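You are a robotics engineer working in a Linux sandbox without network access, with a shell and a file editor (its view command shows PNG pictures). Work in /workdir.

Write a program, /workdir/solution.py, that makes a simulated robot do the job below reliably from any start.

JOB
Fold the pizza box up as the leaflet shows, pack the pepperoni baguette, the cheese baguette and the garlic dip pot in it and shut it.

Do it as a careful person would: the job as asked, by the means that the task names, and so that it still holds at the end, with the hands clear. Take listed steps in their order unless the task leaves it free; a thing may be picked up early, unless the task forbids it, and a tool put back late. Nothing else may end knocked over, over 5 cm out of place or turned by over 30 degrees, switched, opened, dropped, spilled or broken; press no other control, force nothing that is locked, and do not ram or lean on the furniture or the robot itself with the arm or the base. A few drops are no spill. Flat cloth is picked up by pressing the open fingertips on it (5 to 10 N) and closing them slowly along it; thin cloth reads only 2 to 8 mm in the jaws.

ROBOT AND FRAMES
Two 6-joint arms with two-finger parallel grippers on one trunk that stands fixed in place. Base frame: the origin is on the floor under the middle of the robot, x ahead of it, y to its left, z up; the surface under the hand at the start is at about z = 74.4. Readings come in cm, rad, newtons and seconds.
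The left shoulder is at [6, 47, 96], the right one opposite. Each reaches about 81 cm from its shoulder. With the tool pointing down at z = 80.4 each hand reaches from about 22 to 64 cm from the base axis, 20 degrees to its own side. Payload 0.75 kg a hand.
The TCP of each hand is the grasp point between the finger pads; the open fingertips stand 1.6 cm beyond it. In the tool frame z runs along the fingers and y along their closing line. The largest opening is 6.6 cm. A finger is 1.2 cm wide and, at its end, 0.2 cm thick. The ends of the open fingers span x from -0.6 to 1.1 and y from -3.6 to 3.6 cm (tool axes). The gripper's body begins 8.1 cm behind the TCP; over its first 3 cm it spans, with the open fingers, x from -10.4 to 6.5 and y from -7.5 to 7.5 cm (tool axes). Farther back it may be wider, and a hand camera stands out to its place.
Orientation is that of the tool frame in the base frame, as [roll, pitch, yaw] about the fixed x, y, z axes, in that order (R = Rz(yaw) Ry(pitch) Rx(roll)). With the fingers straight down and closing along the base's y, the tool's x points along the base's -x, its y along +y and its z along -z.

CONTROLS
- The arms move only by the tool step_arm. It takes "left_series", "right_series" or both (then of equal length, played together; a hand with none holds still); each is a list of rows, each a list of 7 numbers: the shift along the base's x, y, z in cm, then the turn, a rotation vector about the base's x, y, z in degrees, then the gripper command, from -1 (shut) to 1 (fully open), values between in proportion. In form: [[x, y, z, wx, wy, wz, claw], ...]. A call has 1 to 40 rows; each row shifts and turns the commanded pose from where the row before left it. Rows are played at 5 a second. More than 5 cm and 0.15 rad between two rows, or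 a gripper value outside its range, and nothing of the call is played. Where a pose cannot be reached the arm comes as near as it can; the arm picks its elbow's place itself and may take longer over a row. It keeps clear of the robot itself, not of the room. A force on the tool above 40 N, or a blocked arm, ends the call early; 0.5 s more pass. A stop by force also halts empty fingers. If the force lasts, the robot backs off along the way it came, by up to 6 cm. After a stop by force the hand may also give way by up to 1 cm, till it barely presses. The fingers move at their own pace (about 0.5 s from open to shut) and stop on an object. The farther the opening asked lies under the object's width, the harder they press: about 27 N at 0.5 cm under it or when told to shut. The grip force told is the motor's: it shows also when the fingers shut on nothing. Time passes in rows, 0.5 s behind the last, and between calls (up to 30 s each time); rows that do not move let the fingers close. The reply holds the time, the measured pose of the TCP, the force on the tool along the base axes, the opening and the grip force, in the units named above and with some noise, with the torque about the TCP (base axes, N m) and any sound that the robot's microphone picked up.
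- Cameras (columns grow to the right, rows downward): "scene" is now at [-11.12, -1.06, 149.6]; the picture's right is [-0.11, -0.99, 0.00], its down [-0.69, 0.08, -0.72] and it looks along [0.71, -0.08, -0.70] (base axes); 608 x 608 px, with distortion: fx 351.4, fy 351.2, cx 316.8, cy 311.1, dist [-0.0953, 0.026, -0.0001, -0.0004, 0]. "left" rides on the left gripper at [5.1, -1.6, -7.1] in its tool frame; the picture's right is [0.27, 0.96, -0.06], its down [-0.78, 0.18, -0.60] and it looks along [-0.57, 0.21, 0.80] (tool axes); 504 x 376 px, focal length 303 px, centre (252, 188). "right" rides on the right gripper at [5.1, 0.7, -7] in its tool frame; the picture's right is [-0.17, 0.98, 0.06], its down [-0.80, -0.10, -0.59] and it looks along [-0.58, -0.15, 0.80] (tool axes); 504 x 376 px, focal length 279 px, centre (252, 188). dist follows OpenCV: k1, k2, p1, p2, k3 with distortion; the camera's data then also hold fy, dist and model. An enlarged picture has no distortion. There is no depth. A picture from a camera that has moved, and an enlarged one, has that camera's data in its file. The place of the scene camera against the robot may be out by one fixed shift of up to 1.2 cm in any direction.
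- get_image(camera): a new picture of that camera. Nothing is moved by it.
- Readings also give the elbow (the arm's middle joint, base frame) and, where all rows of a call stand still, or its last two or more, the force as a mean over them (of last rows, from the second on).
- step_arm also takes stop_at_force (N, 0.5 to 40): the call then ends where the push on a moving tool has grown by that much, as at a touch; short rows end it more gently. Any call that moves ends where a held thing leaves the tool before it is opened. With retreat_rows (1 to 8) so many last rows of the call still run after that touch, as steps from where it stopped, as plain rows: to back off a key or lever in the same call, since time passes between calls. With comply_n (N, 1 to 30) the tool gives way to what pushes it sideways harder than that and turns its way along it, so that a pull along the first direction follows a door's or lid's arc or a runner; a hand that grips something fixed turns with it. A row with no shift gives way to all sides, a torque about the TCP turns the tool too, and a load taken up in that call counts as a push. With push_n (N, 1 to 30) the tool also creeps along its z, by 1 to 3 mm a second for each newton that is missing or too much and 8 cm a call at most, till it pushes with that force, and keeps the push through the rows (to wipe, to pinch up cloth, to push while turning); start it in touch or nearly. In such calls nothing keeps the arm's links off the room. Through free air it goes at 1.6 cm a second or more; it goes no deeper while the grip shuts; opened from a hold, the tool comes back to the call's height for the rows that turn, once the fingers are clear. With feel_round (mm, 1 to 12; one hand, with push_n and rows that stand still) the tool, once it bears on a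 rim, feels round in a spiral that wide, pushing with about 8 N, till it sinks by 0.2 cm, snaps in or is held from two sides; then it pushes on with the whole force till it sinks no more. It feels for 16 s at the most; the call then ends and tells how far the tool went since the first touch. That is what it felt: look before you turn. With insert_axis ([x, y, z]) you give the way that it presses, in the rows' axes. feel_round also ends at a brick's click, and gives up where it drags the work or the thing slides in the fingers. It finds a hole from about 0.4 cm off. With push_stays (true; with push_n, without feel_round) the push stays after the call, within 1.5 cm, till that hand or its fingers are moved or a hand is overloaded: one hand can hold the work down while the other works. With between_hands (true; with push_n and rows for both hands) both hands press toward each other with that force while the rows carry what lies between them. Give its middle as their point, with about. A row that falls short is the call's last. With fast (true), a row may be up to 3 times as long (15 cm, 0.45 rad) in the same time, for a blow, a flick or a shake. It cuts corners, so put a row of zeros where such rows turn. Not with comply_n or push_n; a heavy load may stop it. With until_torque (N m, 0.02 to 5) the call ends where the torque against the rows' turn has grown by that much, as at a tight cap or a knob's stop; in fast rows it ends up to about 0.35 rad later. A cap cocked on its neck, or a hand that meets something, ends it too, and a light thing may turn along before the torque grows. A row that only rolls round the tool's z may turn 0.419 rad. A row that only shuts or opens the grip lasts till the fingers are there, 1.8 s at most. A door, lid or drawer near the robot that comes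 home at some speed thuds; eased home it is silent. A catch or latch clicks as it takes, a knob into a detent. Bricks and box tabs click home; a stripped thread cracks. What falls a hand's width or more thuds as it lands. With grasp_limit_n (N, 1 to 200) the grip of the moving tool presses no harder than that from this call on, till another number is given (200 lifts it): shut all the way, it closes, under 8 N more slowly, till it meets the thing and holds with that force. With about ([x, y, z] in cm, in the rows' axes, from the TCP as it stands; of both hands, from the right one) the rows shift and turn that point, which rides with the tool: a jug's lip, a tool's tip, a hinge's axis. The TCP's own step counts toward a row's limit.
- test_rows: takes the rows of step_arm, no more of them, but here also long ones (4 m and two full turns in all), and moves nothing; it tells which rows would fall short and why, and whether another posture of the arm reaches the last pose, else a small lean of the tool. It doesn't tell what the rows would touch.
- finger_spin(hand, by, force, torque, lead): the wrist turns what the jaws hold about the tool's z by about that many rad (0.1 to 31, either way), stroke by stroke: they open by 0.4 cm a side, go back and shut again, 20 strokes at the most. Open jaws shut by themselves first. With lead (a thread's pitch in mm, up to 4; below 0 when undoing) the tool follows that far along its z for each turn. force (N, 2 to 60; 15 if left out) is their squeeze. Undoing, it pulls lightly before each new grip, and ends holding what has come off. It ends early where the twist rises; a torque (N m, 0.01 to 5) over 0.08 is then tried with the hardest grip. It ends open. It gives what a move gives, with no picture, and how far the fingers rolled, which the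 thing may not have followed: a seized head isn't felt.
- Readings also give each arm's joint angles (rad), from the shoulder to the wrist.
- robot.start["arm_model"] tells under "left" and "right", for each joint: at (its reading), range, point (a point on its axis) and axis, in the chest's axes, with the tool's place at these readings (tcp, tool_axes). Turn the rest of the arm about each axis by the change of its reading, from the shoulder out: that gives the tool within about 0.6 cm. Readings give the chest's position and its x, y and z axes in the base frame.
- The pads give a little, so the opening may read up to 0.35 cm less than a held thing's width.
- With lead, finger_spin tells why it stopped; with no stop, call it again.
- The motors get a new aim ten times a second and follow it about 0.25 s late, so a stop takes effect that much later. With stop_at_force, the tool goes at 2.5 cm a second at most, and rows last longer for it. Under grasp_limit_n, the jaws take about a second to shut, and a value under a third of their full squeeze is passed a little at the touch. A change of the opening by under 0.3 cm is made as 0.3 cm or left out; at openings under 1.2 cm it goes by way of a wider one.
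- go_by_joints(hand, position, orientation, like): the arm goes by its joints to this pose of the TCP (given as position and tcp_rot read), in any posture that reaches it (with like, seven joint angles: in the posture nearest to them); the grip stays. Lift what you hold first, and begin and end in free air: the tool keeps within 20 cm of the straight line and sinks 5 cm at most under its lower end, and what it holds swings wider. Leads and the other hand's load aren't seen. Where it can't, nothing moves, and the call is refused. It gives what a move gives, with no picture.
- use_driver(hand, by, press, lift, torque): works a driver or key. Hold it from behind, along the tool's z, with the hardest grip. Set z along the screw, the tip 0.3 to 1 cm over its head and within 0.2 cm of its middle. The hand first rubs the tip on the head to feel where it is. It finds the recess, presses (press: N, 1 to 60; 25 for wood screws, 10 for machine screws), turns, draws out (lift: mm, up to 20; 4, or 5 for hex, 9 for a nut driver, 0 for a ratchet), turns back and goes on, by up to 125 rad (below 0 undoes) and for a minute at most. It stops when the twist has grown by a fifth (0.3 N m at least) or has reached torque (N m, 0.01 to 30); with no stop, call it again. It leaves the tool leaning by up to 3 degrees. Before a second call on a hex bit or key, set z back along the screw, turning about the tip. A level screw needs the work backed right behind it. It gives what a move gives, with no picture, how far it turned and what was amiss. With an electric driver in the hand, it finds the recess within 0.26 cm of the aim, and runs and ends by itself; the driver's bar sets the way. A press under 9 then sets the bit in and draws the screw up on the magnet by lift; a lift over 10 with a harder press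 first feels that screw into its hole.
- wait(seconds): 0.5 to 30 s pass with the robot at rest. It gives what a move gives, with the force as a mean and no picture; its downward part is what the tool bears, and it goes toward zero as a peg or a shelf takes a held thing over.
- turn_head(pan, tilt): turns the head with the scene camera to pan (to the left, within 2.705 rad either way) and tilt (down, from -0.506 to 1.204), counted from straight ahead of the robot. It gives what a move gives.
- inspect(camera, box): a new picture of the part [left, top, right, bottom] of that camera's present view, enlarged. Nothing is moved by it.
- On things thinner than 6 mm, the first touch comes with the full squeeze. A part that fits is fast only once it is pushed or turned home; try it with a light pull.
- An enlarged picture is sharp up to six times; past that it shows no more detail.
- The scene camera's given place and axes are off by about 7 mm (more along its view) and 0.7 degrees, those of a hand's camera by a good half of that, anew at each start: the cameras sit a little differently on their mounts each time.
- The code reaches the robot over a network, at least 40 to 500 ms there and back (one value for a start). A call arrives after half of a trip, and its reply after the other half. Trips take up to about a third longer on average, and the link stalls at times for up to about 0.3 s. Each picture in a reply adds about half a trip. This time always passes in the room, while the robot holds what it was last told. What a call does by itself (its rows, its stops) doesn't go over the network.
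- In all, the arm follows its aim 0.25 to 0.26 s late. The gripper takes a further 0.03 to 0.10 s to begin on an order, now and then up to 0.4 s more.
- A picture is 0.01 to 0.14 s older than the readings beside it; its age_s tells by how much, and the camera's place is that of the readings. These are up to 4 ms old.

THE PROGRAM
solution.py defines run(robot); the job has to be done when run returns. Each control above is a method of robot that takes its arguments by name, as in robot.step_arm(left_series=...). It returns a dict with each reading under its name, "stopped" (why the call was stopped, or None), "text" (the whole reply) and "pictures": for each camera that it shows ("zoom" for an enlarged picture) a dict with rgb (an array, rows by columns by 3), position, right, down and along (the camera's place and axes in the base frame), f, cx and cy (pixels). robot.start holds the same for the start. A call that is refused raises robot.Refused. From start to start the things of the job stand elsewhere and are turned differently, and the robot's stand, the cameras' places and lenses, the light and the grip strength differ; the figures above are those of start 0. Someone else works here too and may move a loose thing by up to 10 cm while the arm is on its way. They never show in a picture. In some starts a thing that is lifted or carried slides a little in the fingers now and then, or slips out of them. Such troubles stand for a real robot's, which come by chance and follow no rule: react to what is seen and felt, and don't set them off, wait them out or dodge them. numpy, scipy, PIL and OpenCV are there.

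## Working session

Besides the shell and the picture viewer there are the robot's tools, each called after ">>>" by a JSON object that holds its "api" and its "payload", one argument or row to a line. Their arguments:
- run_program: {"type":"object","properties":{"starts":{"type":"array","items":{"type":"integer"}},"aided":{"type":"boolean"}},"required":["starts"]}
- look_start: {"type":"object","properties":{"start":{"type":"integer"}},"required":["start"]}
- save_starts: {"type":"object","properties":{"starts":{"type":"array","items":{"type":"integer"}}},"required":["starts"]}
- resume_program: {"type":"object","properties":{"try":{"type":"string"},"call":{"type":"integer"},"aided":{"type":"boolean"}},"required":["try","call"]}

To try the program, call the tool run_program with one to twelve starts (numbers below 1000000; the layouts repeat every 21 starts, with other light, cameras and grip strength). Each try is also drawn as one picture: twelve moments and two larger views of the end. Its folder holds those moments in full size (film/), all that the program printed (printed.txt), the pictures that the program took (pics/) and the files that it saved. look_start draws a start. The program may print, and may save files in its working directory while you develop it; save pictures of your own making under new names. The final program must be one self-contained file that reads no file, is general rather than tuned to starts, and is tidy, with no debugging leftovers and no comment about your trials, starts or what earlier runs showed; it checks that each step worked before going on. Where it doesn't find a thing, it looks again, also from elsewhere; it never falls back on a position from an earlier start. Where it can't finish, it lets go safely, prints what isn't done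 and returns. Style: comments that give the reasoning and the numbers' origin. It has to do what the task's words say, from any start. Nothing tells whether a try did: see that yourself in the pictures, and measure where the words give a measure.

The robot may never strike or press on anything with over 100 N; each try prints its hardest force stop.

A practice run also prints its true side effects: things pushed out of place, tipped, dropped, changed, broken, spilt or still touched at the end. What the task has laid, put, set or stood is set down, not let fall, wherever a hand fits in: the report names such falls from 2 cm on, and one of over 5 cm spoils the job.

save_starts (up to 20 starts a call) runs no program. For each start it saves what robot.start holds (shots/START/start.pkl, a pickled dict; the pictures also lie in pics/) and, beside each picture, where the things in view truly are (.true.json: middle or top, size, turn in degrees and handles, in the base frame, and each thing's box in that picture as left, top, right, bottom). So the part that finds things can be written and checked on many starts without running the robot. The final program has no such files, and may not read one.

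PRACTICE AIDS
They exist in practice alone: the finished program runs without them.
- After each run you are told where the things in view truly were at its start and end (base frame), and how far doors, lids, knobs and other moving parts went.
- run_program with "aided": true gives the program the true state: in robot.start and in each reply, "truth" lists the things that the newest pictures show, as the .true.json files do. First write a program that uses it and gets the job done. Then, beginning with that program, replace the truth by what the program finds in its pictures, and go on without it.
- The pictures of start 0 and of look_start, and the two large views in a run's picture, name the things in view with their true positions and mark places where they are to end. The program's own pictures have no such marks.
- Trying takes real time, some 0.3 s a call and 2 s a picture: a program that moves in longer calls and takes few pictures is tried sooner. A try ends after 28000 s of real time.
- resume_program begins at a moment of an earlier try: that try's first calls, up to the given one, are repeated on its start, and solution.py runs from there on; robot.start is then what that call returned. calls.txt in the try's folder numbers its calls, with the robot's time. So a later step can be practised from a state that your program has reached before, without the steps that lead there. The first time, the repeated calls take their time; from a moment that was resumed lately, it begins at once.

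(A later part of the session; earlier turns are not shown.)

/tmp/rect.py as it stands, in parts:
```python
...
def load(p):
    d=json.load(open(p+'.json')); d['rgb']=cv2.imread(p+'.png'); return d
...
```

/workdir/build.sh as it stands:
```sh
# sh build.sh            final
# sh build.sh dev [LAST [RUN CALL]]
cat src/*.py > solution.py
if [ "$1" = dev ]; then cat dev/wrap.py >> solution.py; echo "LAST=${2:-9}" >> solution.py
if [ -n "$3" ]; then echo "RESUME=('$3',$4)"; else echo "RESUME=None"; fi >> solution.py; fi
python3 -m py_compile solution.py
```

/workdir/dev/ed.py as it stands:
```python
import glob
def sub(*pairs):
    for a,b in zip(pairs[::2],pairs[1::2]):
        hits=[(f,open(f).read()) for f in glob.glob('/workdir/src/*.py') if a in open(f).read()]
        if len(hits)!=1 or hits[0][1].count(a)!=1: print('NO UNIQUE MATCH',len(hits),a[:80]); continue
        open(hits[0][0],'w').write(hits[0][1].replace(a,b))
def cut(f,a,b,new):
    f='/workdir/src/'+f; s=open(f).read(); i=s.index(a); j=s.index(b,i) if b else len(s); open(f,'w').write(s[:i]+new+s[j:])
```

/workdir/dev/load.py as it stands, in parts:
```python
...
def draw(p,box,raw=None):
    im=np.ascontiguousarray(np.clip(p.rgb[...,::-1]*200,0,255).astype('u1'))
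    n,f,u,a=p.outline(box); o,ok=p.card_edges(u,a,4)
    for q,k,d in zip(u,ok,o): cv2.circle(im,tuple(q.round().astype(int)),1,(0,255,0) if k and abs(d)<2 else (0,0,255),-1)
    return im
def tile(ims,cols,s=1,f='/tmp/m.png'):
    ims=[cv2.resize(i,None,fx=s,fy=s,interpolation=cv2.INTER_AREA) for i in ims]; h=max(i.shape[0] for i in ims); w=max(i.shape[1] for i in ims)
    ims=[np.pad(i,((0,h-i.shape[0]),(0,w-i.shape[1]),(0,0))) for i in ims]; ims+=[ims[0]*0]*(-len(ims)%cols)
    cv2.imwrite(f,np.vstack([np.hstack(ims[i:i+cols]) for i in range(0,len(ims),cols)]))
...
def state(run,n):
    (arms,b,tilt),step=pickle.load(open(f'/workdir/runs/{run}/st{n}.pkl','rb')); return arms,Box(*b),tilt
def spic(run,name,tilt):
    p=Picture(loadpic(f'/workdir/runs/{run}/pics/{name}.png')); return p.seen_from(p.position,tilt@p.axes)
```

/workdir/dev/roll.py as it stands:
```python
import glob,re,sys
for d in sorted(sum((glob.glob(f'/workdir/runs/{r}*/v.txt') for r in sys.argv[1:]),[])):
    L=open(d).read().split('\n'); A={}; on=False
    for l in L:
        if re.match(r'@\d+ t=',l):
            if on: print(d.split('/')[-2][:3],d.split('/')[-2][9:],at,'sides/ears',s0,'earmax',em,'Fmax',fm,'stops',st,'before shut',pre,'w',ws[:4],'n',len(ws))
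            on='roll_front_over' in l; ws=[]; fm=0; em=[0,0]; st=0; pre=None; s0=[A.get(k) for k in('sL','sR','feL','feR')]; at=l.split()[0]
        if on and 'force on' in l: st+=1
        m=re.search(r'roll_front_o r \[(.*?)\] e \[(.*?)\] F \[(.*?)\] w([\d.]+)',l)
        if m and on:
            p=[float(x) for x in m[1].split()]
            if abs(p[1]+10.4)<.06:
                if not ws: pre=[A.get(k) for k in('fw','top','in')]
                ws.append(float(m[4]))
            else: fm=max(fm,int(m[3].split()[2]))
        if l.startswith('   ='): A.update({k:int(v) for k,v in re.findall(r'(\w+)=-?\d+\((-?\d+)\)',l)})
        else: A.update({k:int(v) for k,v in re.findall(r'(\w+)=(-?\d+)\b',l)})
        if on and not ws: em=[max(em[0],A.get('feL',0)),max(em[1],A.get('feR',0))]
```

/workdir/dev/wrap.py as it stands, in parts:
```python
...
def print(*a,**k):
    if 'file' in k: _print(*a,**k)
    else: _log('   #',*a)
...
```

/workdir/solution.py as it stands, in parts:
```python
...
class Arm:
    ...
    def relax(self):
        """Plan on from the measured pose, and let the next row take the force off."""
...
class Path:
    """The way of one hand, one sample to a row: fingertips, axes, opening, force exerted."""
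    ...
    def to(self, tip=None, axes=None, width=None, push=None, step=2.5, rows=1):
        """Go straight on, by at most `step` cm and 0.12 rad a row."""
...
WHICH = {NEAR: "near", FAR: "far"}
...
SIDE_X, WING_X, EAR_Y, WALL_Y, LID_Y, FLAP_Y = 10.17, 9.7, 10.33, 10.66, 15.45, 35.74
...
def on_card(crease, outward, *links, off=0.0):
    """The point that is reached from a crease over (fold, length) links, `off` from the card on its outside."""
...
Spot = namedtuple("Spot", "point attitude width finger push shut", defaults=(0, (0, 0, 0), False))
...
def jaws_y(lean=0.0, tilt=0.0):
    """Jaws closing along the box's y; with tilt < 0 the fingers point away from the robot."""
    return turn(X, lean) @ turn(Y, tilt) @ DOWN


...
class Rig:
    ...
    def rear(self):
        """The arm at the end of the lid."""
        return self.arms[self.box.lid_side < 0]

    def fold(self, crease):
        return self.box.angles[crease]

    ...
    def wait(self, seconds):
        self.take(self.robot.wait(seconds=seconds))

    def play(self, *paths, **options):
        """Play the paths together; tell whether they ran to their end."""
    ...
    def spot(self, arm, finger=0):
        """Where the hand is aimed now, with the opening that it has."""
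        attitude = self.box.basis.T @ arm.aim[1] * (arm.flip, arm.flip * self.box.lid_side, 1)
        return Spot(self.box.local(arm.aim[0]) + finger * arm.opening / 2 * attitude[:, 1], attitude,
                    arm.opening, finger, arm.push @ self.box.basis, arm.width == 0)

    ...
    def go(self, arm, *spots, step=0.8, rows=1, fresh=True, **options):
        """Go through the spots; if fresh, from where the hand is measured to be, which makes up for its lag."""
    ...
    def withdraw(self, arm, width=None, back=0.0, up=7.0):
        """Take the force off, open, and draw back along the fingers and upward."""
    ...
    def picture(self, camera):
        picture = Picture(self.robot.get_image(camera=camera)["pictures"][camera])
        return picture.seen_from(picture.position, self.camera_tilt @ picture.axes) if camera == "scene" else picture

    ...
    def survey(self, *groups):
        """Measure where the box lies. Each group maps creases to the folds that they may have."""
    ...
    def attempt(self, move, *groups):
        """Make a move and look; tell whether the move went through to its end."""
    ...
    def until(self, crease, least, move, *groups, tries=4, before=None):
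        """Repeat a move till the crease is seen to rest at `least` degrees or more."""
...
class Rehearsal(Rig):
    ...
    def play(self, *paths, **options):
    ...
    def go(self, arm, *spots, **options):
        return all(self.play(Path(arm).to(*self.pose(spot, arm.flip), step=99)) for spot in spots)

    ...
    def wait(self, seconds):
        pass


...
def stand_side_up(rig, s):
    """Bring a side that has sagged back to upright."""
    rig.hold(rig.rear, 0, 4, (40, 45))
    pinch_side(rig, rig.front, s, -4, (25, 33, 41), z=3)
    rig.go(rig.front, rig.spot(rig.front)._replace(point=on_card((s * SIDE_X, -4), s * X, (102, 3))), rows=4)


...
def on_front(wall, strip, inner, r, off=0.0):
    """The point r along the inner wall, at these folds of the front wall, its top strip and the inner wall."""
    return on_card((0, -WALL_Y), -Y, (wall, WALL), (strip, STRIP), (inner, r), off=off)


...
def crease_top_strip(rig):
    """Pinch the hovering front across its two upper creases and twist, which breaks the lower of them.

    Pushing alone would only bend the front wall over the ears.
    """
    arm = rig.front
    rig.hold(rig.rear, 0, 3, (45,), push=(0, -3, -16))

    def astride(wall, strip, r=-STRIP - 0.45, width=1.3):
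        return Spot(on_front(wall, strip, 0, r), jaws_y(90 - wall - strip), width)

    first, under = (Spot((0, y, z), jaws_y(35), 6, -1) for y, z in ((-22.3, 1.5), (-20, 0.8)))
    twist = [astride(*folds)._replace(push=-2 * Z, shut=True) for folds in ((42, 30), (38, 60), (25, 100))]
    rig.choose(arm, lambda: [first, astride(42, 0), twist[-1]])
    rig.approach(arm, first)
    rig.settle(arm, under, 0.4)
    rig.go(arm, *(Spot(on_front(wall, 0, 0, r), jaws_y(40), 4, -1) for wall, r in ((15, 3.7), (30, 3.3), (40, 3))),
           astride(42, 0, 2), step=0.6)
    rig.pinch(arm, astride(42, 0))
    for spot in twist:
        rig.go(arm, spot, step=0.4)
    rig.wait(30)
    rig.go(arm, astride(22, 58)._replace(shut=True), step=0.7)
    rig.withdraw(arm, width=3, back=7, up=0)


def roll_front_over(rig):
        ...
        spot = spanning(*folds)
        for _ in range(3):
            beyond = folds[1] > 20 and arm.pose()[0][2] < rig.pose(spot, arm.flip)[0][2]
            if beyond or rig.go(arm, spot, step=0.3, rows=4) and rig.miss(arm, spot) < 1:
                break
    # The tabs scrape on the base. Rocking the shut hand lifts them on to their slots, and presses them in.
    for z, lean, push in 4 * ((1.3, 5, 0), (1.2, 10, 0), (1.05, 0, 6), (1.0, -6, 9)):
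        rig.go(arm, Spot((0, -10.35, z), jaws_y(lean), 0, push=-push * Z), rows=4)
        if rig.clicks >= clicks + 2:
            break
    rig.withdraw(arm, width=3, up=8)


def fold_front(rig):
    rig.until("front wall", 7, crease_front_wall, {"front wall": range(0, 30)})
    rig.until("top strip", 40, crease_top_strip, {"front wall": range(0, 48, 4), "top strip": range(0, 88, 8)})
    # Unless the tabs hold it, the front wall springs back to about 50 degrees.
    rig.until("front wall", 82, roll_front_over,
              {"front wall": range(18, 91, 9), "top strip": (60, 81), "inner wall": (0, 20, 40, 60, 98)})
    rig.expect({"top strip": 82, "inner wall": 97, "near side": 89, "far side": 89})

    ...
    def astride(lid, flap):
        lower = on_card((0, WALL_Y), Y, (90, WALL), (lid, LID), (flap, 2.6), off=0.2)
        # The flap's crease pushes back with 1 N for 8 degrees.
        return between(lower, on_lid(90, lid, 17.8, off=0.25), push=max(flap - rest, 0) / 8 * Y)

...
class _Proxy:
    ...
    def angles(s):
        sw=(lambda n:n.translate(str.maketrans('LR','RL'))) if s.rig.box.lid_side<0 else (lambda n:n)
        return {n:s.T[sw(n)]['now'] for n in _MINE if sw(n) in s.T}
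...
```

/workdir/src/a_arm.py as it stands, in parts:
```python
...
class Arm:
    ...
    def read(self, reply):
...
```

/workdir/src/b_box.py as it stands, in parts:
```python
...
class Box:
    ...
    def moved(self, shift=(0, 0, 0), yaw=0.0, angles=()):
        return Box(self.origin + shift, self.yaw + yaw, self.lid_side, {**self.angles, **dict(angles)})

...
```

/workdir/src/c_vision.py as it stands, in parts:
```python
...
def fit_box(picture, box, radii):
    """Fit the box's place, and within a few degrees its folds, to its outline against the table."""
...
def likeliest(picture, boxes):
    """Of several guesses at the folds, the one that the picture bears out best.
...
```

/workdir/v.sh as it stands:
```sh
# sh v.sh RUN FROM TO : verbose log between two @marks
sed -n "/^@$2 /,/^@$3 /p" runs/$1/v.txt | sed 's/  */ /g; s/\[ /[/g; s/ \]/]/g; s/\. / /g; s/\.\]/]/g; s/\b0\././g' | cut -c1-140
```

```bash
cd /workdir; cat > dev/sides.py <<'E'
import glob,re,sys
for d in sorted(sum((glob.glob(f'/workdir/runs/{r}*/v.txt') for r in sys.argv[1:]),[])):
    out=[]; on=False
    for l in open(d):
        m=re.match(r'@\d+ t=\d+ (\w+)(.*)',l)
        if m:
            if 'roll_' in l: break
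            on=on or 'fold_ear 1 1' in l or 'stand' in l
            if on and 'drag' not in l: out.append('|'+m[1].replace('crease_','')[:6])
        elif on: out+=[k[1]+(t or v) for k,v,t in re.findall(r'(s[LR])=(\d+)(?:\((\d+)\))?',l)]
    print(d.split('/')[-2][9:],*out)
E
python3 dev/sides.py 066_start11[146] 070 072; sed -n '/^def pinch_side/,/^def /p' src/e_fold.py; sh v.sh 072_start108 361 378; sh v.sh 070_start145 $(grep -A3 "crease_front_wall$" runs/070_start145/log.txt | grep -o "^@[0-9]*" | tr -d @ | head -2 | tr '\n' ' ')
```

```text
111 |fold_e L84 R81 R75 R90 R79 R79 |stand_ R83 R91 R85 R85 |front_ L89 L90 L89 L84 |top_st
114 |fold_e L80 R81 R78 R74 R88 R80 R80 |stand_ R88 R92 R80 |front_ R80 L89 L91 L88 |top_st L81
116 |fold_e L81 R91 R77 |stand_ R77 R87 R92 R87 |front_ R87 L88 L81 |top_st
105 |fold_e L82 R84 R78 R91 R76 |stand_ R76 R85 R91 R84 |front_ R84 L89 L91 L88 L90 |top_st L83
108 |fold_e R82 L84 R77 R92 L84 R80 |stand_ R80 R86 R91 R87 R87 |front_ L89 L92 L90 |top_st L84
112 |fold_e L82 R82 R78 R85 R79 |stand_ R79 R84 R91 R82 |front_ R82 L89 L91 L90 |top_st L82
144 |fold_e L83 R81 R73 R91 R80 |stand_ R80 R86 R92 R84 R84 |front_ L89 L84 |top_st
145 |fold_e R81 R79 R72 R73 R87 R77 |stand_ R77 R88 R91 R87 |front_ R87 L80 L88 L91 L88 |top_st L80
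146 |fold_e L84 R78 R76 R71 R93 R76 |stand_ R76 R84 R92 R80 R80 |front_ L89 L91 L88 |top_st L84
108 |fold_e L83 R81 R78 R75 R92 R75 |stand_ R75 R84 R91 R81 R81 |front_ L88 L91 L88 |top_st L84
117 |fold_e L80 R82 R79 R76 R92 R76 |stand_ R76 L88 L92 L80 |stand_ L80 R88 R92 R86 |front_ R86 L89 L91 L88 L90 |top_st L80
120 |fold_e L82 R81 R77 R92 R76 |stand_ R76 R87 R91 R84 |front_ R84 L89 L90 L89 |top_st L82
127 |fold_e L83 R81 R75 R91 R75 |stand_ R75 R84 R92 R82 |front_ R82 L90 L91 L88 L90 |top_st L84
128 |fold_e L85 R81 R78 R76 R91 R77 |stand_ R77 R83 R92 R84 R84 |front_ L89 L91 L88 |top_st L85
132 |fold_e L82 R84 R80 R76 R92 R78 |stand_ R78 R87 R91 R81 |front_ R81 L89 L90 L88 |top_st L82
def pinch_side(rig, arm, s, y, leans, z=2.0, flips=(1, -1)):
    """Take a standing side wall between the fingers."""
    own, fold = 1 if arm is rig.front else -1, rig.fold(f"{WHICH[s]} side")

    def way(lean):
        return [Spot(on_card((s * SIDE_X, y), s * X, (fold, r)), jaws_x(own * lean), 3.5) for r in (WALL + 1, z)]

    above, on = way(*rig.choose(arm, way, leans, flips=flips))
    rig.approach(arm, above)
    rig.pinch(arm, on)


def crease_near_side(rig):
@361 t=876 stand_side_up 1
 chose stand_side_up l [40, 0] 1 strain .0
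 364 stand_side_u l [0 4 2] e [.1 .1 .1] F [-8 12 5] w4.0 sR=75 beR=93
 365 stand_side_u l [0 4 .6] e [0 -.1 .1] F [-2 4 13] w4.0
 press l [-.02 3.92 .73]
 chose pinch_side r [25] -1 strain .0
 368 pinch_side r [11.5 -4 5.8] e [-0 -0 -0] F [1 0 4] w3.4
 369 pinch_side r [10.8 -4 3.1] e [-0 -.1 0] F [4 1 3] w3.4
 370 pinch_side r [10.8 -4 3.1] e [-.3 .1 0] F [-16 -8 9] w0.2 sR=84
 371 stand_side_u r [9.5 -4 3.1] e [.5 .1 -0] F [20 9 -8] w0.2 sR=91
 = [40.3 -12.8] 3 sR=83(81) beR=84(93) p418
@377 STEP fold_front
@378 t=911 drag_box 40.5,-15,4
@357 t=898 crease_front_wall
 chose crease_front_wall r [30, 0] 1 strain .0
 360 crease_front r [0 -12.4 2] e [-0 -0 .1] F [2 1 5] w0.0 sR=87 y=-77
 361 crease_front r [0 -12.4 .6] e [-0 .1 0] F [-8 -5 17] w0.0 sL=80 bw=3
 press r [-.02 -12.32 .61]
 chose pinch_side l [38] 1 strain .0
 364 pinch_side l [-11 1 5.9] e [.1 .1 -0] F [-6 7 4] w3.5
 365 pinch_side l [-10.6 1 3.1] e [-0 -0 .1] F [-5 6 5] w3.5
 366 pinch_side l [-10.6 1 3.1] e [.3 -0 -.1] F [-5 5 2] w0.2 sL=88 fw=0
 367 tip_up l [-10.6 -2.8 9.3] e [.4 1 -1.1] F [-14 26 0] w0.2 sL=91 fw=28 y=-89 tilt=28
 369 tip_up l [-10.6 -.1 5.9] e [.2 -.5 .5] F [16 -18 -9] w0.2 sL=88 fw=17 y=-82 tilt=17
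 372 tip_up l [-10.6 1 3.2] e [-.2 -.2 .2] F [2 -2 4] w0.2 fw=12 x=421 y=-79 yaw=-5 tilt=2
 = [41.7 -6.9] -4 fw=11(12) p420
@377 t=946 crease_top_strip
```

```bash
cd /workdir && sh build.sh dev 2 072_start108 361 && cat >> solution.py <<'E'
def _A(rig,tag):
    rig.picture('scene'); print(tag,_P.angles()['sL'],_P.angles()['sR'])
def exp(rig,s,mode):
    stand_side_up(rig,s); _A(rig,'pushed')
    if 'hold' in mode: rig.wait(30)
    if 'slow' in mode:
        rig.go(rig.front, rig.spot(rig.front)._replace(point=on_card((s * SIDE_X, -4), s * X, (90, 3))), rows=4); _A(rig,'eased')
        rig.play(Path(rig.front).to(width=1.6,rows=15)); _A(rig,'opened')
def fold_ears(rig):
    for s,mode in ((1,'slow'),(-1,'hold'),(1,'hold'),(-1,'slow'),(1,''),(-1,'')):
        rig.attempt(partial(exp,s=s,mode=mode), {f"{WHICH[s]} side": range(66, 98, 2)}); _A(rig,'rest')
E
```

```text
(no output)
```

>>> {"api": "resume_program", "payload": {
  "try": "072_start108",
  "call": 361,
  "aided": true
}}

```text
start 108: the program ran to its end; ended at 1162 s after 119 calls; force stops 0; side effects: none; picture: runs/073_start108/film.png
truly, at the start (base frame, cm): pizza box middle [35.0, -20.2, 74.5], turned 5.0 degrees; pepperoni baguette middle [37.1, -57.1, 75.7], turned -161.0 degrees; pizza box inside top [35.0, -20.1, 74.7], turned 5.0 degrees; cheese baguette middle [36.1, -48.8, 75.7], turned 3.0 degrees; garlic dip pot middle [36.5, 31.4, 75.7], turned -71.0 degrees; pizza box lid middle [32.9, 5.3, 74.5], turned to 0.0 degrees (shut 90.0, open 0.0); pizza box back wall middle [33.9, -7.2, 74.5], turned to -0.0 degrees (shut 90.0, open 0.0); pizza box left lid wing middle [21.3, 4.7, 74.5], turned to 0.0 degrees (shut 90.0, open 0.0); pizza box left back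 ear middle [21.4, -8.3, 74.5], turned to 0.0 degrees (shut 90.0, open 0.0); pizza box right lid wing middle [44.4, 6.6, 74.5], turned to 0.0 degrees (shut 90.0, open 0.0); pizza box lid flap middle [31.9, 17.4, 74.5], turned to 0.0 degrees (shut 90.0, open 0.0); pizza box right back ear middle [46.4, -6.2, 74.5], turned to 0.0 degrees (shut 90.0, open 0.0); pizza box left side middle [22.5, -21.3, 74.5], turned to 0.0 degrees (shut 90.0, open 0.0); pizza box inner wall middle [36.5, -38.7, 74.5], turned to 0.0 degrees (shut 90.0, open 0.0); pizza box wall top middle [36.3, -36.0, 74.5], turned to 0.0 degrees (shut 90.0, open 0.0); pizza box right side middle [47.5, -19.2, 74.5], turned to 0.0 degrees (shut 90.0, open 0.0)
truly, at the end (base frame, cm): pizza box middle [40.2, -12.7, 74.5], turned 2.0 degrees; pepperoni baguette middle [37.1, -57.1, 75.7], turned -161.0 degrees; pizza box inside top [40.2, -12.6, 74.7], turned 2.0 degrees; cheese baguette middle [36.1, -48.8, 75.7], turned 3.0 degrees; garlic dip pot middle [36.5, 31.4, 75.7], turned -71.0 degrees; baking tray middle [39.0, -53.1, 74.9], turned 3.0 degrees; pizza box inner wall middle [41.0, -31.2, 74.6], turned to 1.0 degrees (shut 90.0, open 0.0); pizza box wall top middle [40.9, -28.5, 74.6], turned to 0.6 degrees (shut 90.0, open 0.0); pizza box left front ear middle [33.1, -23.2, 77.3], turned to 93.9 degrees (shut 90.0, open 0.0); pizza box lid flap middle [38.7, 25.0, 74.6], turned to 0.4 degrees (shut 90.0, open 0.0); pizza box front wall middle [40.7, -25.8, 74.6], turned to 0.0 degrees (shut 90.0, open 0.0)
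truly, parts that move: pizza box lid turns from 90 (shut) to 0 (open) degrees: 0 at the start, -2.4 to 5.4 on the way, -2.4 at the end; pizza box back wall turns from 90 (shut) to 0 (open) degrees: -0 at the start, -0.1 to 19 on the way, 2 at the end; pizza box left lid wing turns from 90 (shut) to 0 (open) degrees: 0 at the start, 0 to 4.9 on the way, 1.3 at the end; pizza box left back ear turns from 90 (shut) to 0 (open) degrees: 0 at the start, -10.2 to 172 on the way, 93.3 at the end; pizza box right lid wing turns from 90 (shut) to 0 (open) degrees: 0 at the start, 0 to 1.4 on the way, 1.4 at the end; pizza box lid flap turns from 90 (shut) to 0 (open) degrees: 0 at the start, 0 to 0.5 on the way, 0.4 at the end; pizza box right back ear turns from 90 (shut) to 0 (open) degrees: 0 at the start, -2.9 to 172 on the way, 92.5 at the end; pizza box left side turns from 90 (shut) to 0 (open) degrees: 0 at the start, 0 to 139.4 on the way, 83.4 at the end
```

```bash
cd /workdir && cat runs/073*/log.txt | tr -s ' ' | tr '\n' ' ' | sed 's/@/\n@/g'
```

```text
@363 STEP fold_ears 
@363 t=878 exp 1 slow  # pushed 83.4 91.5  # eased 83.4 90.7  # opened 83.4 81.2  = [ 40.3 -12.8] 2 sR=83(81) beR=85(93) p432  # rest 83.4 81.2 
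@384 t=918 exp -1 hold  # pushed 91.4 81.2  = [ 40.1 -12.5] 2 sL=84(83) p451  # rest 83.4 81.1 
@403 t=983 exp 1 hold  # pushed 83.4 90.7  = [ 40. -12.3] 2 sR=83(81) p470  # rest 83.4 81.2 
@422 t=1049 exp -1 slow  # pushed 91.5 81.2  # eased 90.7 81.2  # opened 83.6 81.1  = [ 40. -12.2] 2 sL=84(83) p492  # rest 83.4 81.1 
@444 t=1090 exp 1   # pushed 83.4 91.3  = [ 40. -12.] 2 sR=83(81) p510  # rest 83.4 81.2 
@462 t=1125 exp -1   # pushed 91.7 81.1  = [ 40.1 -12. ] 2 sL=84(83) p528  # rest 83.4 81.1  # The box is folded, packed and shut. END 480 t=1161 sL=83 sR=81 feL=94 feR=94 beL=93 beR=92 fw=0 top=1 in=1 bw=2 lid=-2 wL=1 flap=0 
```

```bash
cd /workdir; sed -n '/^def likeliest/,/^def /p' src/c_vision.py; sed -n '/^def fit_box/,/^def /p' src/c_vision.py; ls runs/072_start108/pics | grep -E "^56[3-6]_.*png"; cat > /tmp/t.py <<'E'
exec(open('/workdir/dev/load.py').read())
arms,b,tilt=state('072_start108',523); p=spic('072_start108','565_zoom',tilt)
ims=[]
for g in ({"front wall": range(18, 91, 9), "top strip": (0,20,40,60, 81), "inner wall": (0, 20, 40, 60, 98)},):
    t0=time.time(); c=likeliest(p,[b.moved(angles=zip(g,f)) for f in product(*g.values())]); print([c.angles[k] for k in g],time.time()-t0)
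    f,c=fit_box(p,c,(6,3,3)); print(f,[round(c.angles[k]) for k in g]); ims.append(draw(p,c))
tile(ims,1)
E
python3 /tmp/t.py
```

```text
def likeliest(picture, boxes):
    """Of several guesses at the folds, the one that the picture bears out best.

    Its silhouette has to cover card and leave the table free, and those of its cut
    edges that face the camera have to lie on the dark lines that the flutes make.
    """
    tint = picture.warmth / (picture.light + 0.05)
    card = (tint > CARD_TINT).astype(np.float32) * (picture.light > 0.25) - (tint < 0.12) * (picture.light > 0.42)
    around = cv2.morphologyEx(picture.light, cv2.MORPH_CLOSE, np.ones((7, 7)))
    lines = cv2.GaussianBlur(np.minimum((1 - picture.light / around) / 0.12, 1), (0, 0), 1.2)
    # A line has to stand out from the card's grain. Along the table every edge casts one, which says nothing.
    within = cv2.erode(cv2.morphologyEx((card > 0).astype(np.uint8), cv2.MORPH_CLOSE, np.ones((7, 7))), np.ones((15, 15)))
    lines = (lines - 1.4 * np.median(lines[within > 0])) * within
    pixel_area = (np.linalg.norm(boxes[0].origin - picture.position) / picture.focal[0]) ** 2

    def score(box):
        points, outward, _ = box.rim()
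        facing = np.clip(outward @ unit(picture.position - box.origin), 0, 0.6) * RIM_CUT
        on_lines = sample(lines, picture.project(points)[None])[0] @ facing
        return 2 * on_lines + pixel_area * card[picture.silhouette(box) > 0].sum()

    return max(boxes, key=score)


def hand_view(picture, hand, q, errors):
def fit_box(picture, box, radii):
    """Fit the box's place, and within a few degrees its folds, to its outline against the table."""
    def views(x):
        return [(picture, box.moved((*x[:2], 0), x[2], {name: box.angles[name] + change
                                                        for name, change in zip(CREASES, x[3:])}))]

    # Only back wall and lid together are long enough for their outline to tell their fold.
    x, fit = align(views, [2, 2, 5] + [{"back wall": 6, "lid": 0.1}.get(name, 0.7) for name in CREASES], radii)
    return fit, views(x)[0][1]


def likeliest(picture, boxes):
565_zoom.png
566_scene.png
[63, 0, 20] 0.26342105865478516
0.9253333333333333 [62, 0, 20]
```

View /tmp/m.png

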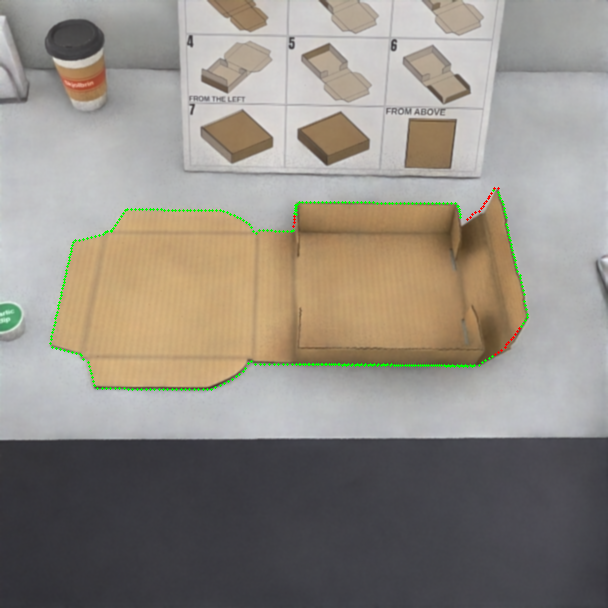

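```bash
cd /workdir && mkdir -p bak/072 && cp src/*.py bak/072/ && cat > /tmp/e.py <<'E'
exec(open('/workdir/dev/ed.py').read())
sub('''    first, under = (Spot((0, y, z), jaws_y(35), 6, -1) for y, z in ((-22.3, 1.5), (-20, 0.8)))
    twist = ''','''    if rig.fold("front wall") < 35:
        first, under = (Spot((0, y, z), jaws_y(35), 6, -1) for y, z in ((-22.3, 1.5), (-20, 0.8)))
        lift = [Spot(on_front(wall, 0, 0, r), jaws_y(40), 4, -1) for wall, r in ((15, 3.7), (30, 3.3), (40, 3))]
    else:
        # A front that has been up and has sprung back is taken from above.
        bend = rig.fold("top strip") + rig.fold("inner wall")
        first, under, *lift = (astride(rig.fold("front wall"), bend, r, 4) for r in (7, 2))
    twist = ''')
sub('''    rig.go(arm, *(Spot(on_front(wall, 0, 0, r), jaws_y(40), 4, -1) for wall, r in ((15, 3.7), (30, 3.3), (40, 3))),
           astride(42, 0, 2), step=0.6)
''','''    rig.go(arm, *lift, astride(42, 0, 2), step=0.6)
''')
sub('''        if rig.clicks >= clicks + 2:
            break
''','''        # Jaws that stay open are propped by an inner wall that has stayed up; more rocking would unfold it.
        if rig.clicks >= clicks + 2 or arm.opening > 3.3:
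            break
''')
sub('''    rig.withdraw(arm, width=3, up=8)


def fold_front(rig):
    rig.until("front wall", 7, crease_front_wall, {"front wall": range(0, 30)})
    rig.until("top strip", 40, crease_top_strip, {"front wall": range(0, 48, 4), "top strip": range(0, 88, 8)})
    # Unless the tabs hold it, the front wall springs back to about 50 degrees.
    rig.until("front wall", 82, roll_front_over,
              {"front wall": range(18, 91, 9), "top strip": (60, 81), "inner wall": (0, 20, 40, 60, 98)})
''','''    rig.withdraw(arm, width=max(arm.opening + 2, 3), up=8)


def bend_top_strip(rig):
    rig.until("top strip", 40, crease_top_strip, {"front wall": range(0, 64, 4), "top strip": range(0, 88, 8)})


def fold_front(rig):
    rig.until("front wall", 7, crease_front_wall, {"front wall": range(0, 30)})
    # Unless the tabs hold it, the front wall springs back to about 50 degrees and the inner wall to 20.
    rig.until("front wall", 80, roll_front_over,
              {"front wall": (*range(18, 72, 4), 90), "top strip": range(0, 88, 8), "inner wall": (20, 98)}, before=bend_top_strip)
''')
E
python3 /tmp/e.py; cat > /tmp/t.py <<'E'
exec(open('/workdir/dev/load.py').read()); import re
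g={"front wall": (*range(18, 72, 4), 90), "top strip": range(0, 88, 8), "inner wall": (20, 98)}
for d in sorted(glob.glob('/workdir/runs/0[67][02369]_*/log.txt')):
    run=d.split('/')[-2]; t=open(d).read()
    for m in re.finditer(r'roll_front_over\n(?:.*\n)*?   = .*fw=\d+\((\d+)\) top=\d+\((\d+)\).* p(\d+)\n@(\d+)',t):
        try: arms,b,tilt=state(run,int(m[4])); p=spic(run,'%03d_zoom'%int(m[3]),tilt)
        except Exception as e: continue
        c=likeliest(p,[b.moved(angles=zip(g,f)) for f in product(*g.values())]); print(run[9:],m[1],m[2],'->',*[c.angles[k] for k in g],end=' | ')
E
python3 /tmp/t.py; cp runs/072_start108/st478.pkl runs/072_start108/st498.pkl; sh build.sh dev 3 072_start108 498 && cat >> solution.py <<'E'
_ff=fold_front
def rest(rig):
    arm=rig.front; rig.wait(.5); rig.engaged=[rig.rear,arm]; arm.flip=rig.rear.flip=1; arm.width=4.2; rig.rear.width=4; arm.relax()
    rig.go(arm, Spot((0, -10.35, 1.3), jaws_y(5), 0), rows=4)
    rig.withdraw(arm, width=max(arm.opening + 2, 3), up=8)
def fold_front(rig):
    rig.attempt(rest,{"front wall": (*range(18, 72, 4), 90), "top strip": range(0, 88, 8), "inner wall": (20, 98)}); _ff(rig)
E
```

```text
106 90 81 -> 90 24 20 | 109 90 80 -> 90 24 20 | 110 90 79 -> 90 16 20 | 110 89 83 -> 90 80 20 | 111 90 80 -> 90 16 20 | 113 90 81 -> 90 16 20 | 115 90 81 -> 90 80 20 | 116 90 81 -> 90 8 20 | 111 90 80 -> 90 24 20 | 114 90 81 -> 90 24 20 | 116 90 82 -> 90 8 20 | 121 90 80 -> 90 16 20 | 122 90 81 -> 90 16 20 | 137 90 81 -> 90 8 20 | 139 90 81 -> 90 24 20 | 105 90 80 -> 90 16 20 | 108 89 83 -> 90 24 20 | 112 90 81 -> 90 16 20 | 144 90 80 -> 90 40 20 | 145 90 81 -> 90 16 20 | 146 90 80 -> 90 8 20 | 108 53 16 -> 58 8 20 | 108 53 17 -> 54 16 20 | 108 53 17 -> 50 24 20 | 117 90 80 -> 90 16 20 | 120 90 81 -> 90 0 20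 | 127 90 80 -> 90 16 20 | 128 90 80 -> 90 24 20 | 132 90 80 -> 90 16 20 | 
```

>>> {"api": "resume_program", "payload": {
  "try": "072_start108",
  "call": 498,
  "aided": true
}}

```text
start 108: the program ran to its end; ended at 1268 s after 42 calls; force stops 1, the hardest at 40 N; side effects: none; picture: runs/074_start108/film.png
truly, at the start (base frame, cm): pizza box middle [35.0, -20.2, 74.5], turned 5.0 degrees; pepperoni baguette middle [37.1, -57.1, 75.7], turned -161.0 degrees; pizza box inside top [35.0, -20.1, 74.7], turned 5.0 degrees; cheese baguette middle [36.1, -48.8, 75.7], turned 3.0 degrees; garlic dip pot middle [36.5, 31.4, 75.7], turned -71.0 degrees; pizza box lid middle [32.9, 5.3, 74.5], turned to 0.0 degrees (shut 90.0, open 0.0); pizza box back wall middle [33.9, -7.2, 74.5], turned to -0.0 degrees (shut 90.0, open 0.0); pizza box left lid wing middle [21.3, 4.7, 74.5], turned to 0.0 degrees (shut 90.0, open 0.0); pizza box left back ear middle [21.4, -8.3, 74.5], turned to 0.0 degrees (shut 90.0, open 0.0); pizza box right lid wing middle [44.4, 6.6, 74.5], turned to 0.0 degrees (shut 90.0, open 0.0); pizza box lid flap middle [31.9, 17.4, 74.5], turned to 0.0 degrees (shut 90.0, open 0.0); pizza box right back ear middle [46.4, -6.2, 74.5], turned to 0.0 degrees (shut 90.0, open 0.0); pizza box left side middle [22.5, -21.3, 74.5], turned to 0.0 degrees (shut 90.0, open 0.0); pizza box inner wall middle [36.5, -38.7, 74.5], turned to 0.0 degrees (shut 90.0, open 0.0); pizza box wall top middle [36.3, -36.0, 74.5], turned to 0.0 degrees (shut 90.0, open 0.0); pizza box right side middle [47.5, -19.2, 74.5], turned to 0.0 degrees (shut 90.0, open 0.0)
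truly, at the end (base frame, cm): pizza box middle [41.3, -13.5, 74.5], turned 1.0 degrees; pepperoni baguette middle [37.1, -57.1, 75.7], turned -161.0 degrees; pizza box inside top [41.3, -13.3, 74.7], turned 1.0 degrees; cheese baguette middle [36.1, -48.8, 75.7], turned 3.0 degrees; garlic dip pot middle [36.5, 31.4, 75.7], turned -71.0 degrees; baking tray middle [39.0, -53.1, 74.9], turned 3.0 degrees; pizza box wall top middle [41.5, -23.8, 79.4], turned to 80.4 degrees (shut 90.0, open 0.0); pizza box lid flap middle [40.3, 24.2, 74.6], turned to 0.4 degrees (shut 90.0, open 0.0); pizza box front wall middle [41.5, -24.2, 77.0], turned to 89.5 degrees (shut 90.0, open 0.0); pizza box inner wall middle [41.5, -23.5, 77.1], turned to 98.6 degrees (shut 90.0, open 0.0)
truly, parts that move: pizza box lid turns from 90 (shut) to 0 (open) degrees: 0 at the start, -2.2 to 0 on the way, -1.8 at the end; pizza box back wall turns from 90 (shut) to 0 (open) degrees: -0 at the start, -0 to 2 on the way, 1.5 at the end; pizza box left lid wing turns from 90 (shut) to 0 (open) degrees: 0 at the start, 0 to 1.3 on the way, 1.2 at the end; pizza box left back ear turns from 90 (shut) to 0 (open) degrees: 0 at the start, 0 to 93.2 on the way, 93.1 at the end; pizza box right lid wing turns from 90 (shut) to 0 (open) degrees: 0 at the start, 0 to 1.4 on the way, 1.3 at the end; pizza box lid flap turns from 90 (shut) to 0 (open) degrees: 0 at the start, 0 to 0.5 on the way, 0.4 at the end; pizza box right back ear turns from 90 (shut) to 0 (open) degrees: 0 at the start, 0 to 92.6 on the way, 92.4 at the end; pizza box left side turns from 90 (shut) to 0 (open) degrees: 0 at the start, 0 to 91.2 on the way, 88.8 at the end
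```

```bash
cd /workdir && cat runs/074*/log.txt | tr -s ' ' | cut -c1-110
```

```text
@500 STEP fold_front
@500 t=1194 rest
 = [ 41.3 -13. ] 2 fw=54(51) top=56(60) in=20(19) p564
@509 t=1211 roll_front_over
 ! 532 roll_front_over stopped stopped in row 4 (right hand): the force on the tool passed its limit at 40 N (
 ! 534 roll_front_over heard click, click
 = [ 41.1 -12.7] 2 fw=90(90) top=32(80) in=20(99) p596
 # The box is folded, packed and shut.
END 540 t=1268 sL=89 sR=89 feL=90 feR=90 beL=93 beR=92 fw=90 top=80 in=99 bw=2 lid=-2 wL=1 wR=1 flap=0
```

```bash
cd /workdir; sh build.sh dev 3 072_start108 523 && cat >> solution.py <<'E'
_ff=fold_front
def fold_front(rig):
    rig.survey({"front wall": (*range(18, 72, 4), 90), "top strip": range(0, 88, 8), "inner wall": (20, 98)}); _ff(rig)
E
```

```text
(no output)
```

>>> {"api": "resume_program", "payload": {
  "try": "072_start108",
  "call": 523,
  "aided": true
}}

```text
start 108: the program ran to its end; ended at 1401 s after 75 calls; force stops 1, the hardest at 40 N; side effects: none; picture: runs/075_start108/film.png
truly, at the start (base frame, cm): pizza box middle [35.0, -20.2, 74.5], turned 5.0 degrees; pepperoni baguette middle [37.1, -57.1, 75.7], turned -161.0 degrees; pizza box inside top [35.0, -20.1, 74.7], turned 5.0 degrees; cheese baguette middle [36.1, -48.8, 75.7], turned 3.0 degrees; garlic dip pot middle [36.5, 31.4, 75.7], turned -71.0 degrees; pizza box lid middle [32.9, 5.3, 74.5], turned to 0.0 degrees (shut 90.0, open 0.0); pizza box back wall middle [33.9, -7.2, 74.5], turned to -0.0 degrees (shut 90.0, open 0.0); pizza box left lid wing middle [21.3, 4.7, 74.5], turned to 0.0 degrees (shut 90.0, open 0.0); pizza box left back ear middle [21.4, -8.3, 74.5], turned to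 0.0 degrees (shut 90.0, open 0.0); pizza box right lid wing middle [44.4, 6.6, 74.5], turned to 0.0 degrees (shut 90.0, open 0.0); pizza box lid flap middle [31.9, 17.4, 74.5], turned to 0.0 degrees (shut 90.0, open 0.0); pizza box right back ear middle [46.4, -6.2, 74.5], turned to 0.0 degrees (shut 90.0, open 0.0); pizza box left side middle [22.5, -21.3, 74.5], turned to 0.0 degrees (shut 90.0, open 0.0); pizza box inner wall middle [36.5, -38.7, 74.5], turned to 0.0 degrees (shut 90.0, open 0.0); pizza box wall top middle [36.3, -36.0, 74.5], turned to 0.0 degrees (shut 90.0, open 0.0); pizza box right side middle [47.5, -19.2, 74.5], turned to 0.0 degrees (shut 90.0, open 0.0)
truly, at the end (base frame, cm): pizza box middle [40.5, -13.4, 74.5], turned 2.0 degrees; pepperoni baguette middle [37.1, -57.1, 75.7], turned -161.0 degrees; pizza box inside top [40.5, -13.3, 74.7], turned 2.0 degrees; cheese baguette middle [36.1, -48.8, 75.7], turned 3.0 degrees; garlic dip pot middle [36.5, 31.4, 75.7], turned -71.0 degrees; baking tray middle [39.0, -53.1, 74.9], turned 3.0 degrees; pizza box wall top middle [40.8, -23.8, 79.4], turned to 80.5 degrees (shut 90.0, open 0.0); pizza box lid flap middle [39.3, 24.3, 74.6], turned to 0.4 degrees (shut 90.0, open 0.0); pizza box front wall middle [40.8, -24.1, 77.0], turned to 89.5 degrees (shut 90.0, open 0.0); pizza box inner wall middle [40.8, -23.4, 77.1], turned to 98.6 degrees (shut 90.0, open 0.0)
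truly, parts that move: pizza box lid turns from 90 (shut) to 0 (open) degrees: 0 at the start, -2.2 to 0 on the way, -1.3 at the end; pizza box back wall turns from 90 (shut) to 0 (open) degrees: -0 at the start, -0 to 1.8 on the way, 1 at the end; pizza box left lid wing turns from 90 (shut) to 0 (open) degrees: 0 at the start, 0 to 1.2 on the way, 1.2 at the end; pizza box left back ear turns from 90 (shut) to 0 (open) degrees: 0 at the start, 0 to 93.1 on the way, 93.1 at the end; pizza box right lid wing turns from 90 (shut) to 0 (open) degrees: 0 at the start, 0 to 1.3 on the way, 1.2 at the end; pizza box lid flap turns from 90 (shut) to 0 (open) degrees: 0 at the start, 0 to 0.4 on the way, 0.4 at the end; pizza box right back ear turns from 90 (shut) to 0 (open) degrees: 0 at the start, 0 to 92.4 on the way, 92.3 at the end; pizza box left side turns from 90 (shut) to 0 (open) degrees: 0 at the start, 0 to 89.8 on the way, 88.9 at the end
```

```bash
cd /workdir && cat runs/075*/log.txt | tr -s ' ' | cut -c1-110; python3 lg.py 072_start120 | cut -c1-700
```

```text
@525 STEP fold_front
 = [ 41.3 -13.1] -1 fw=57(53) top=8(16) in=20(18) p584
@527 t=1234 crease_top_strip
 = [ 41.2 -13. ] -1 fw=32(28) top=40(48) p608
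@550 t=1308 drag_box 40.5,-13,4
 = [ 40.4 -12.7] 2 top=40(48) p625
@567 t=1343 roll_front_over
 ! 585 roll_front_over stopped stopped in row 4 (right hand): the held thing left the tool; the commanded pose
 ! 592 roll_front_over heard click, click
 = [ 40.2 -12.7] 2 sR=80(89) fw=90(90) top=32(80) in=20(99) p657
 # The box is folded, packed and shut.
END 598 t=1400 sL=89 sR=89 feL=90 feR=90 beL=93 beR=92 fw=90 top=80 in=99 bw=1 lid=-1 wL=1 wR=1 flap=0
## 072_start120 
  food 64,44:4.2/0.38 51,-31:5.3/1.00 59,-38:6.0/0.56 =(49,0,14) cal l 7 0.97 = cal r 7 1.00 @55 drag_box 39,-1,-8 =(45,-1,7) @77 drag_box 39,-1,-12 =(44,-1,1) @97 drag_box 39,-1,-12 =(43,-1,-3) @116 drag_box 39,-3,-12 =(41,-2,-8) = cal l 14 0.96 = cal r 14 0.99 
  @184 raise_ear = feR=12(13) @204 drag_box 40.5,-1,-8 =(40,-1,-9) @221 drag_box 45,-1,4 =(43,-1,-2) @240 drag_box 46.5,-1,4 =(46,-1,2) @258 c_near_side = sL=26(25) feR=24(26) @284 f_side -1 =(47,-1,1) sL=82(81) @305 flatten_ear = feR=8(8) @316 c_far_side = sR=17(19) @338 drag_box 42,1,-4 =(42,1,-3) @357 f_side 1 = sR=85(84) feR=8(-3) 
  @378 f_ear -1 -1 = sL=82(82) feL=96(93) @402 f_ear 1 -1 = sR=81(78) feR=96(94) @425 f_ear -1 1 = sL=82(82) beL=96(94) @448 f_ear 1 1 = sR=78(76) beR=92(93) @471 stand_side_up 1 = sR=87(84) 
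  @489 c_front_wall = fw=11(13) @509 c_top_strip = fw=19(17) top=64(65) @533 roll_front_over !554 click, click =(42,-0,-5) fw=90(90) top=60(81) in=60(98) 
  @561 c_wing 1 = bw=0(-0) wR=12(16) @581 drag_box 42,-11,4 =(42,-11,3) bw=0(-0) @603 f_wing 1 = bw=0(-0) wR=99(97) @625 drag_box 42,-1,-12 =(41,-1,-12) bw=1(-0) @645 drag_box 42,-1,-12 = bw=1(-0) @662 c_wing -1 = bw=1(-0) wL=18(16) @682 drag_box 43.5,-11,4 =(44,-11,3) bw=0(-0) @702 f_wing -1 =(44,-12,-3) bw=0(-0) wL=62(52) @727 f_wing -1 = bw=0(-0) wL=96(96) @750 c_back_wall = bw=13(14) @770 f_flap = bw=10(11) flap=72(70) 
  @799 put_in pepperoni (([8 , -21.1]), 36, 5.2) -8.0 = @831 put_in cheese (([17 , -26.7]), -36, 6.1) 8.0 = @862 put_in garlic dip pot (([17.4, 58.3]), -62, 4.3) 0 # RETRY garlic dip pot is no longer where it was seen. = @877 put_in garlic dip pot (([20.6, 53.5]), -36, 4.3) 0 = 
  @909 close_lid = bw=88(88) lid=91(94) # The box is folded, packed and shut. END 962 t=2388 sL=91 sR=91 feL=90 feR=90 beL=90 beR=90 fw=89 top=88 in=91 bw=88 lid=94 wL=96 wR=96 flap=85
```

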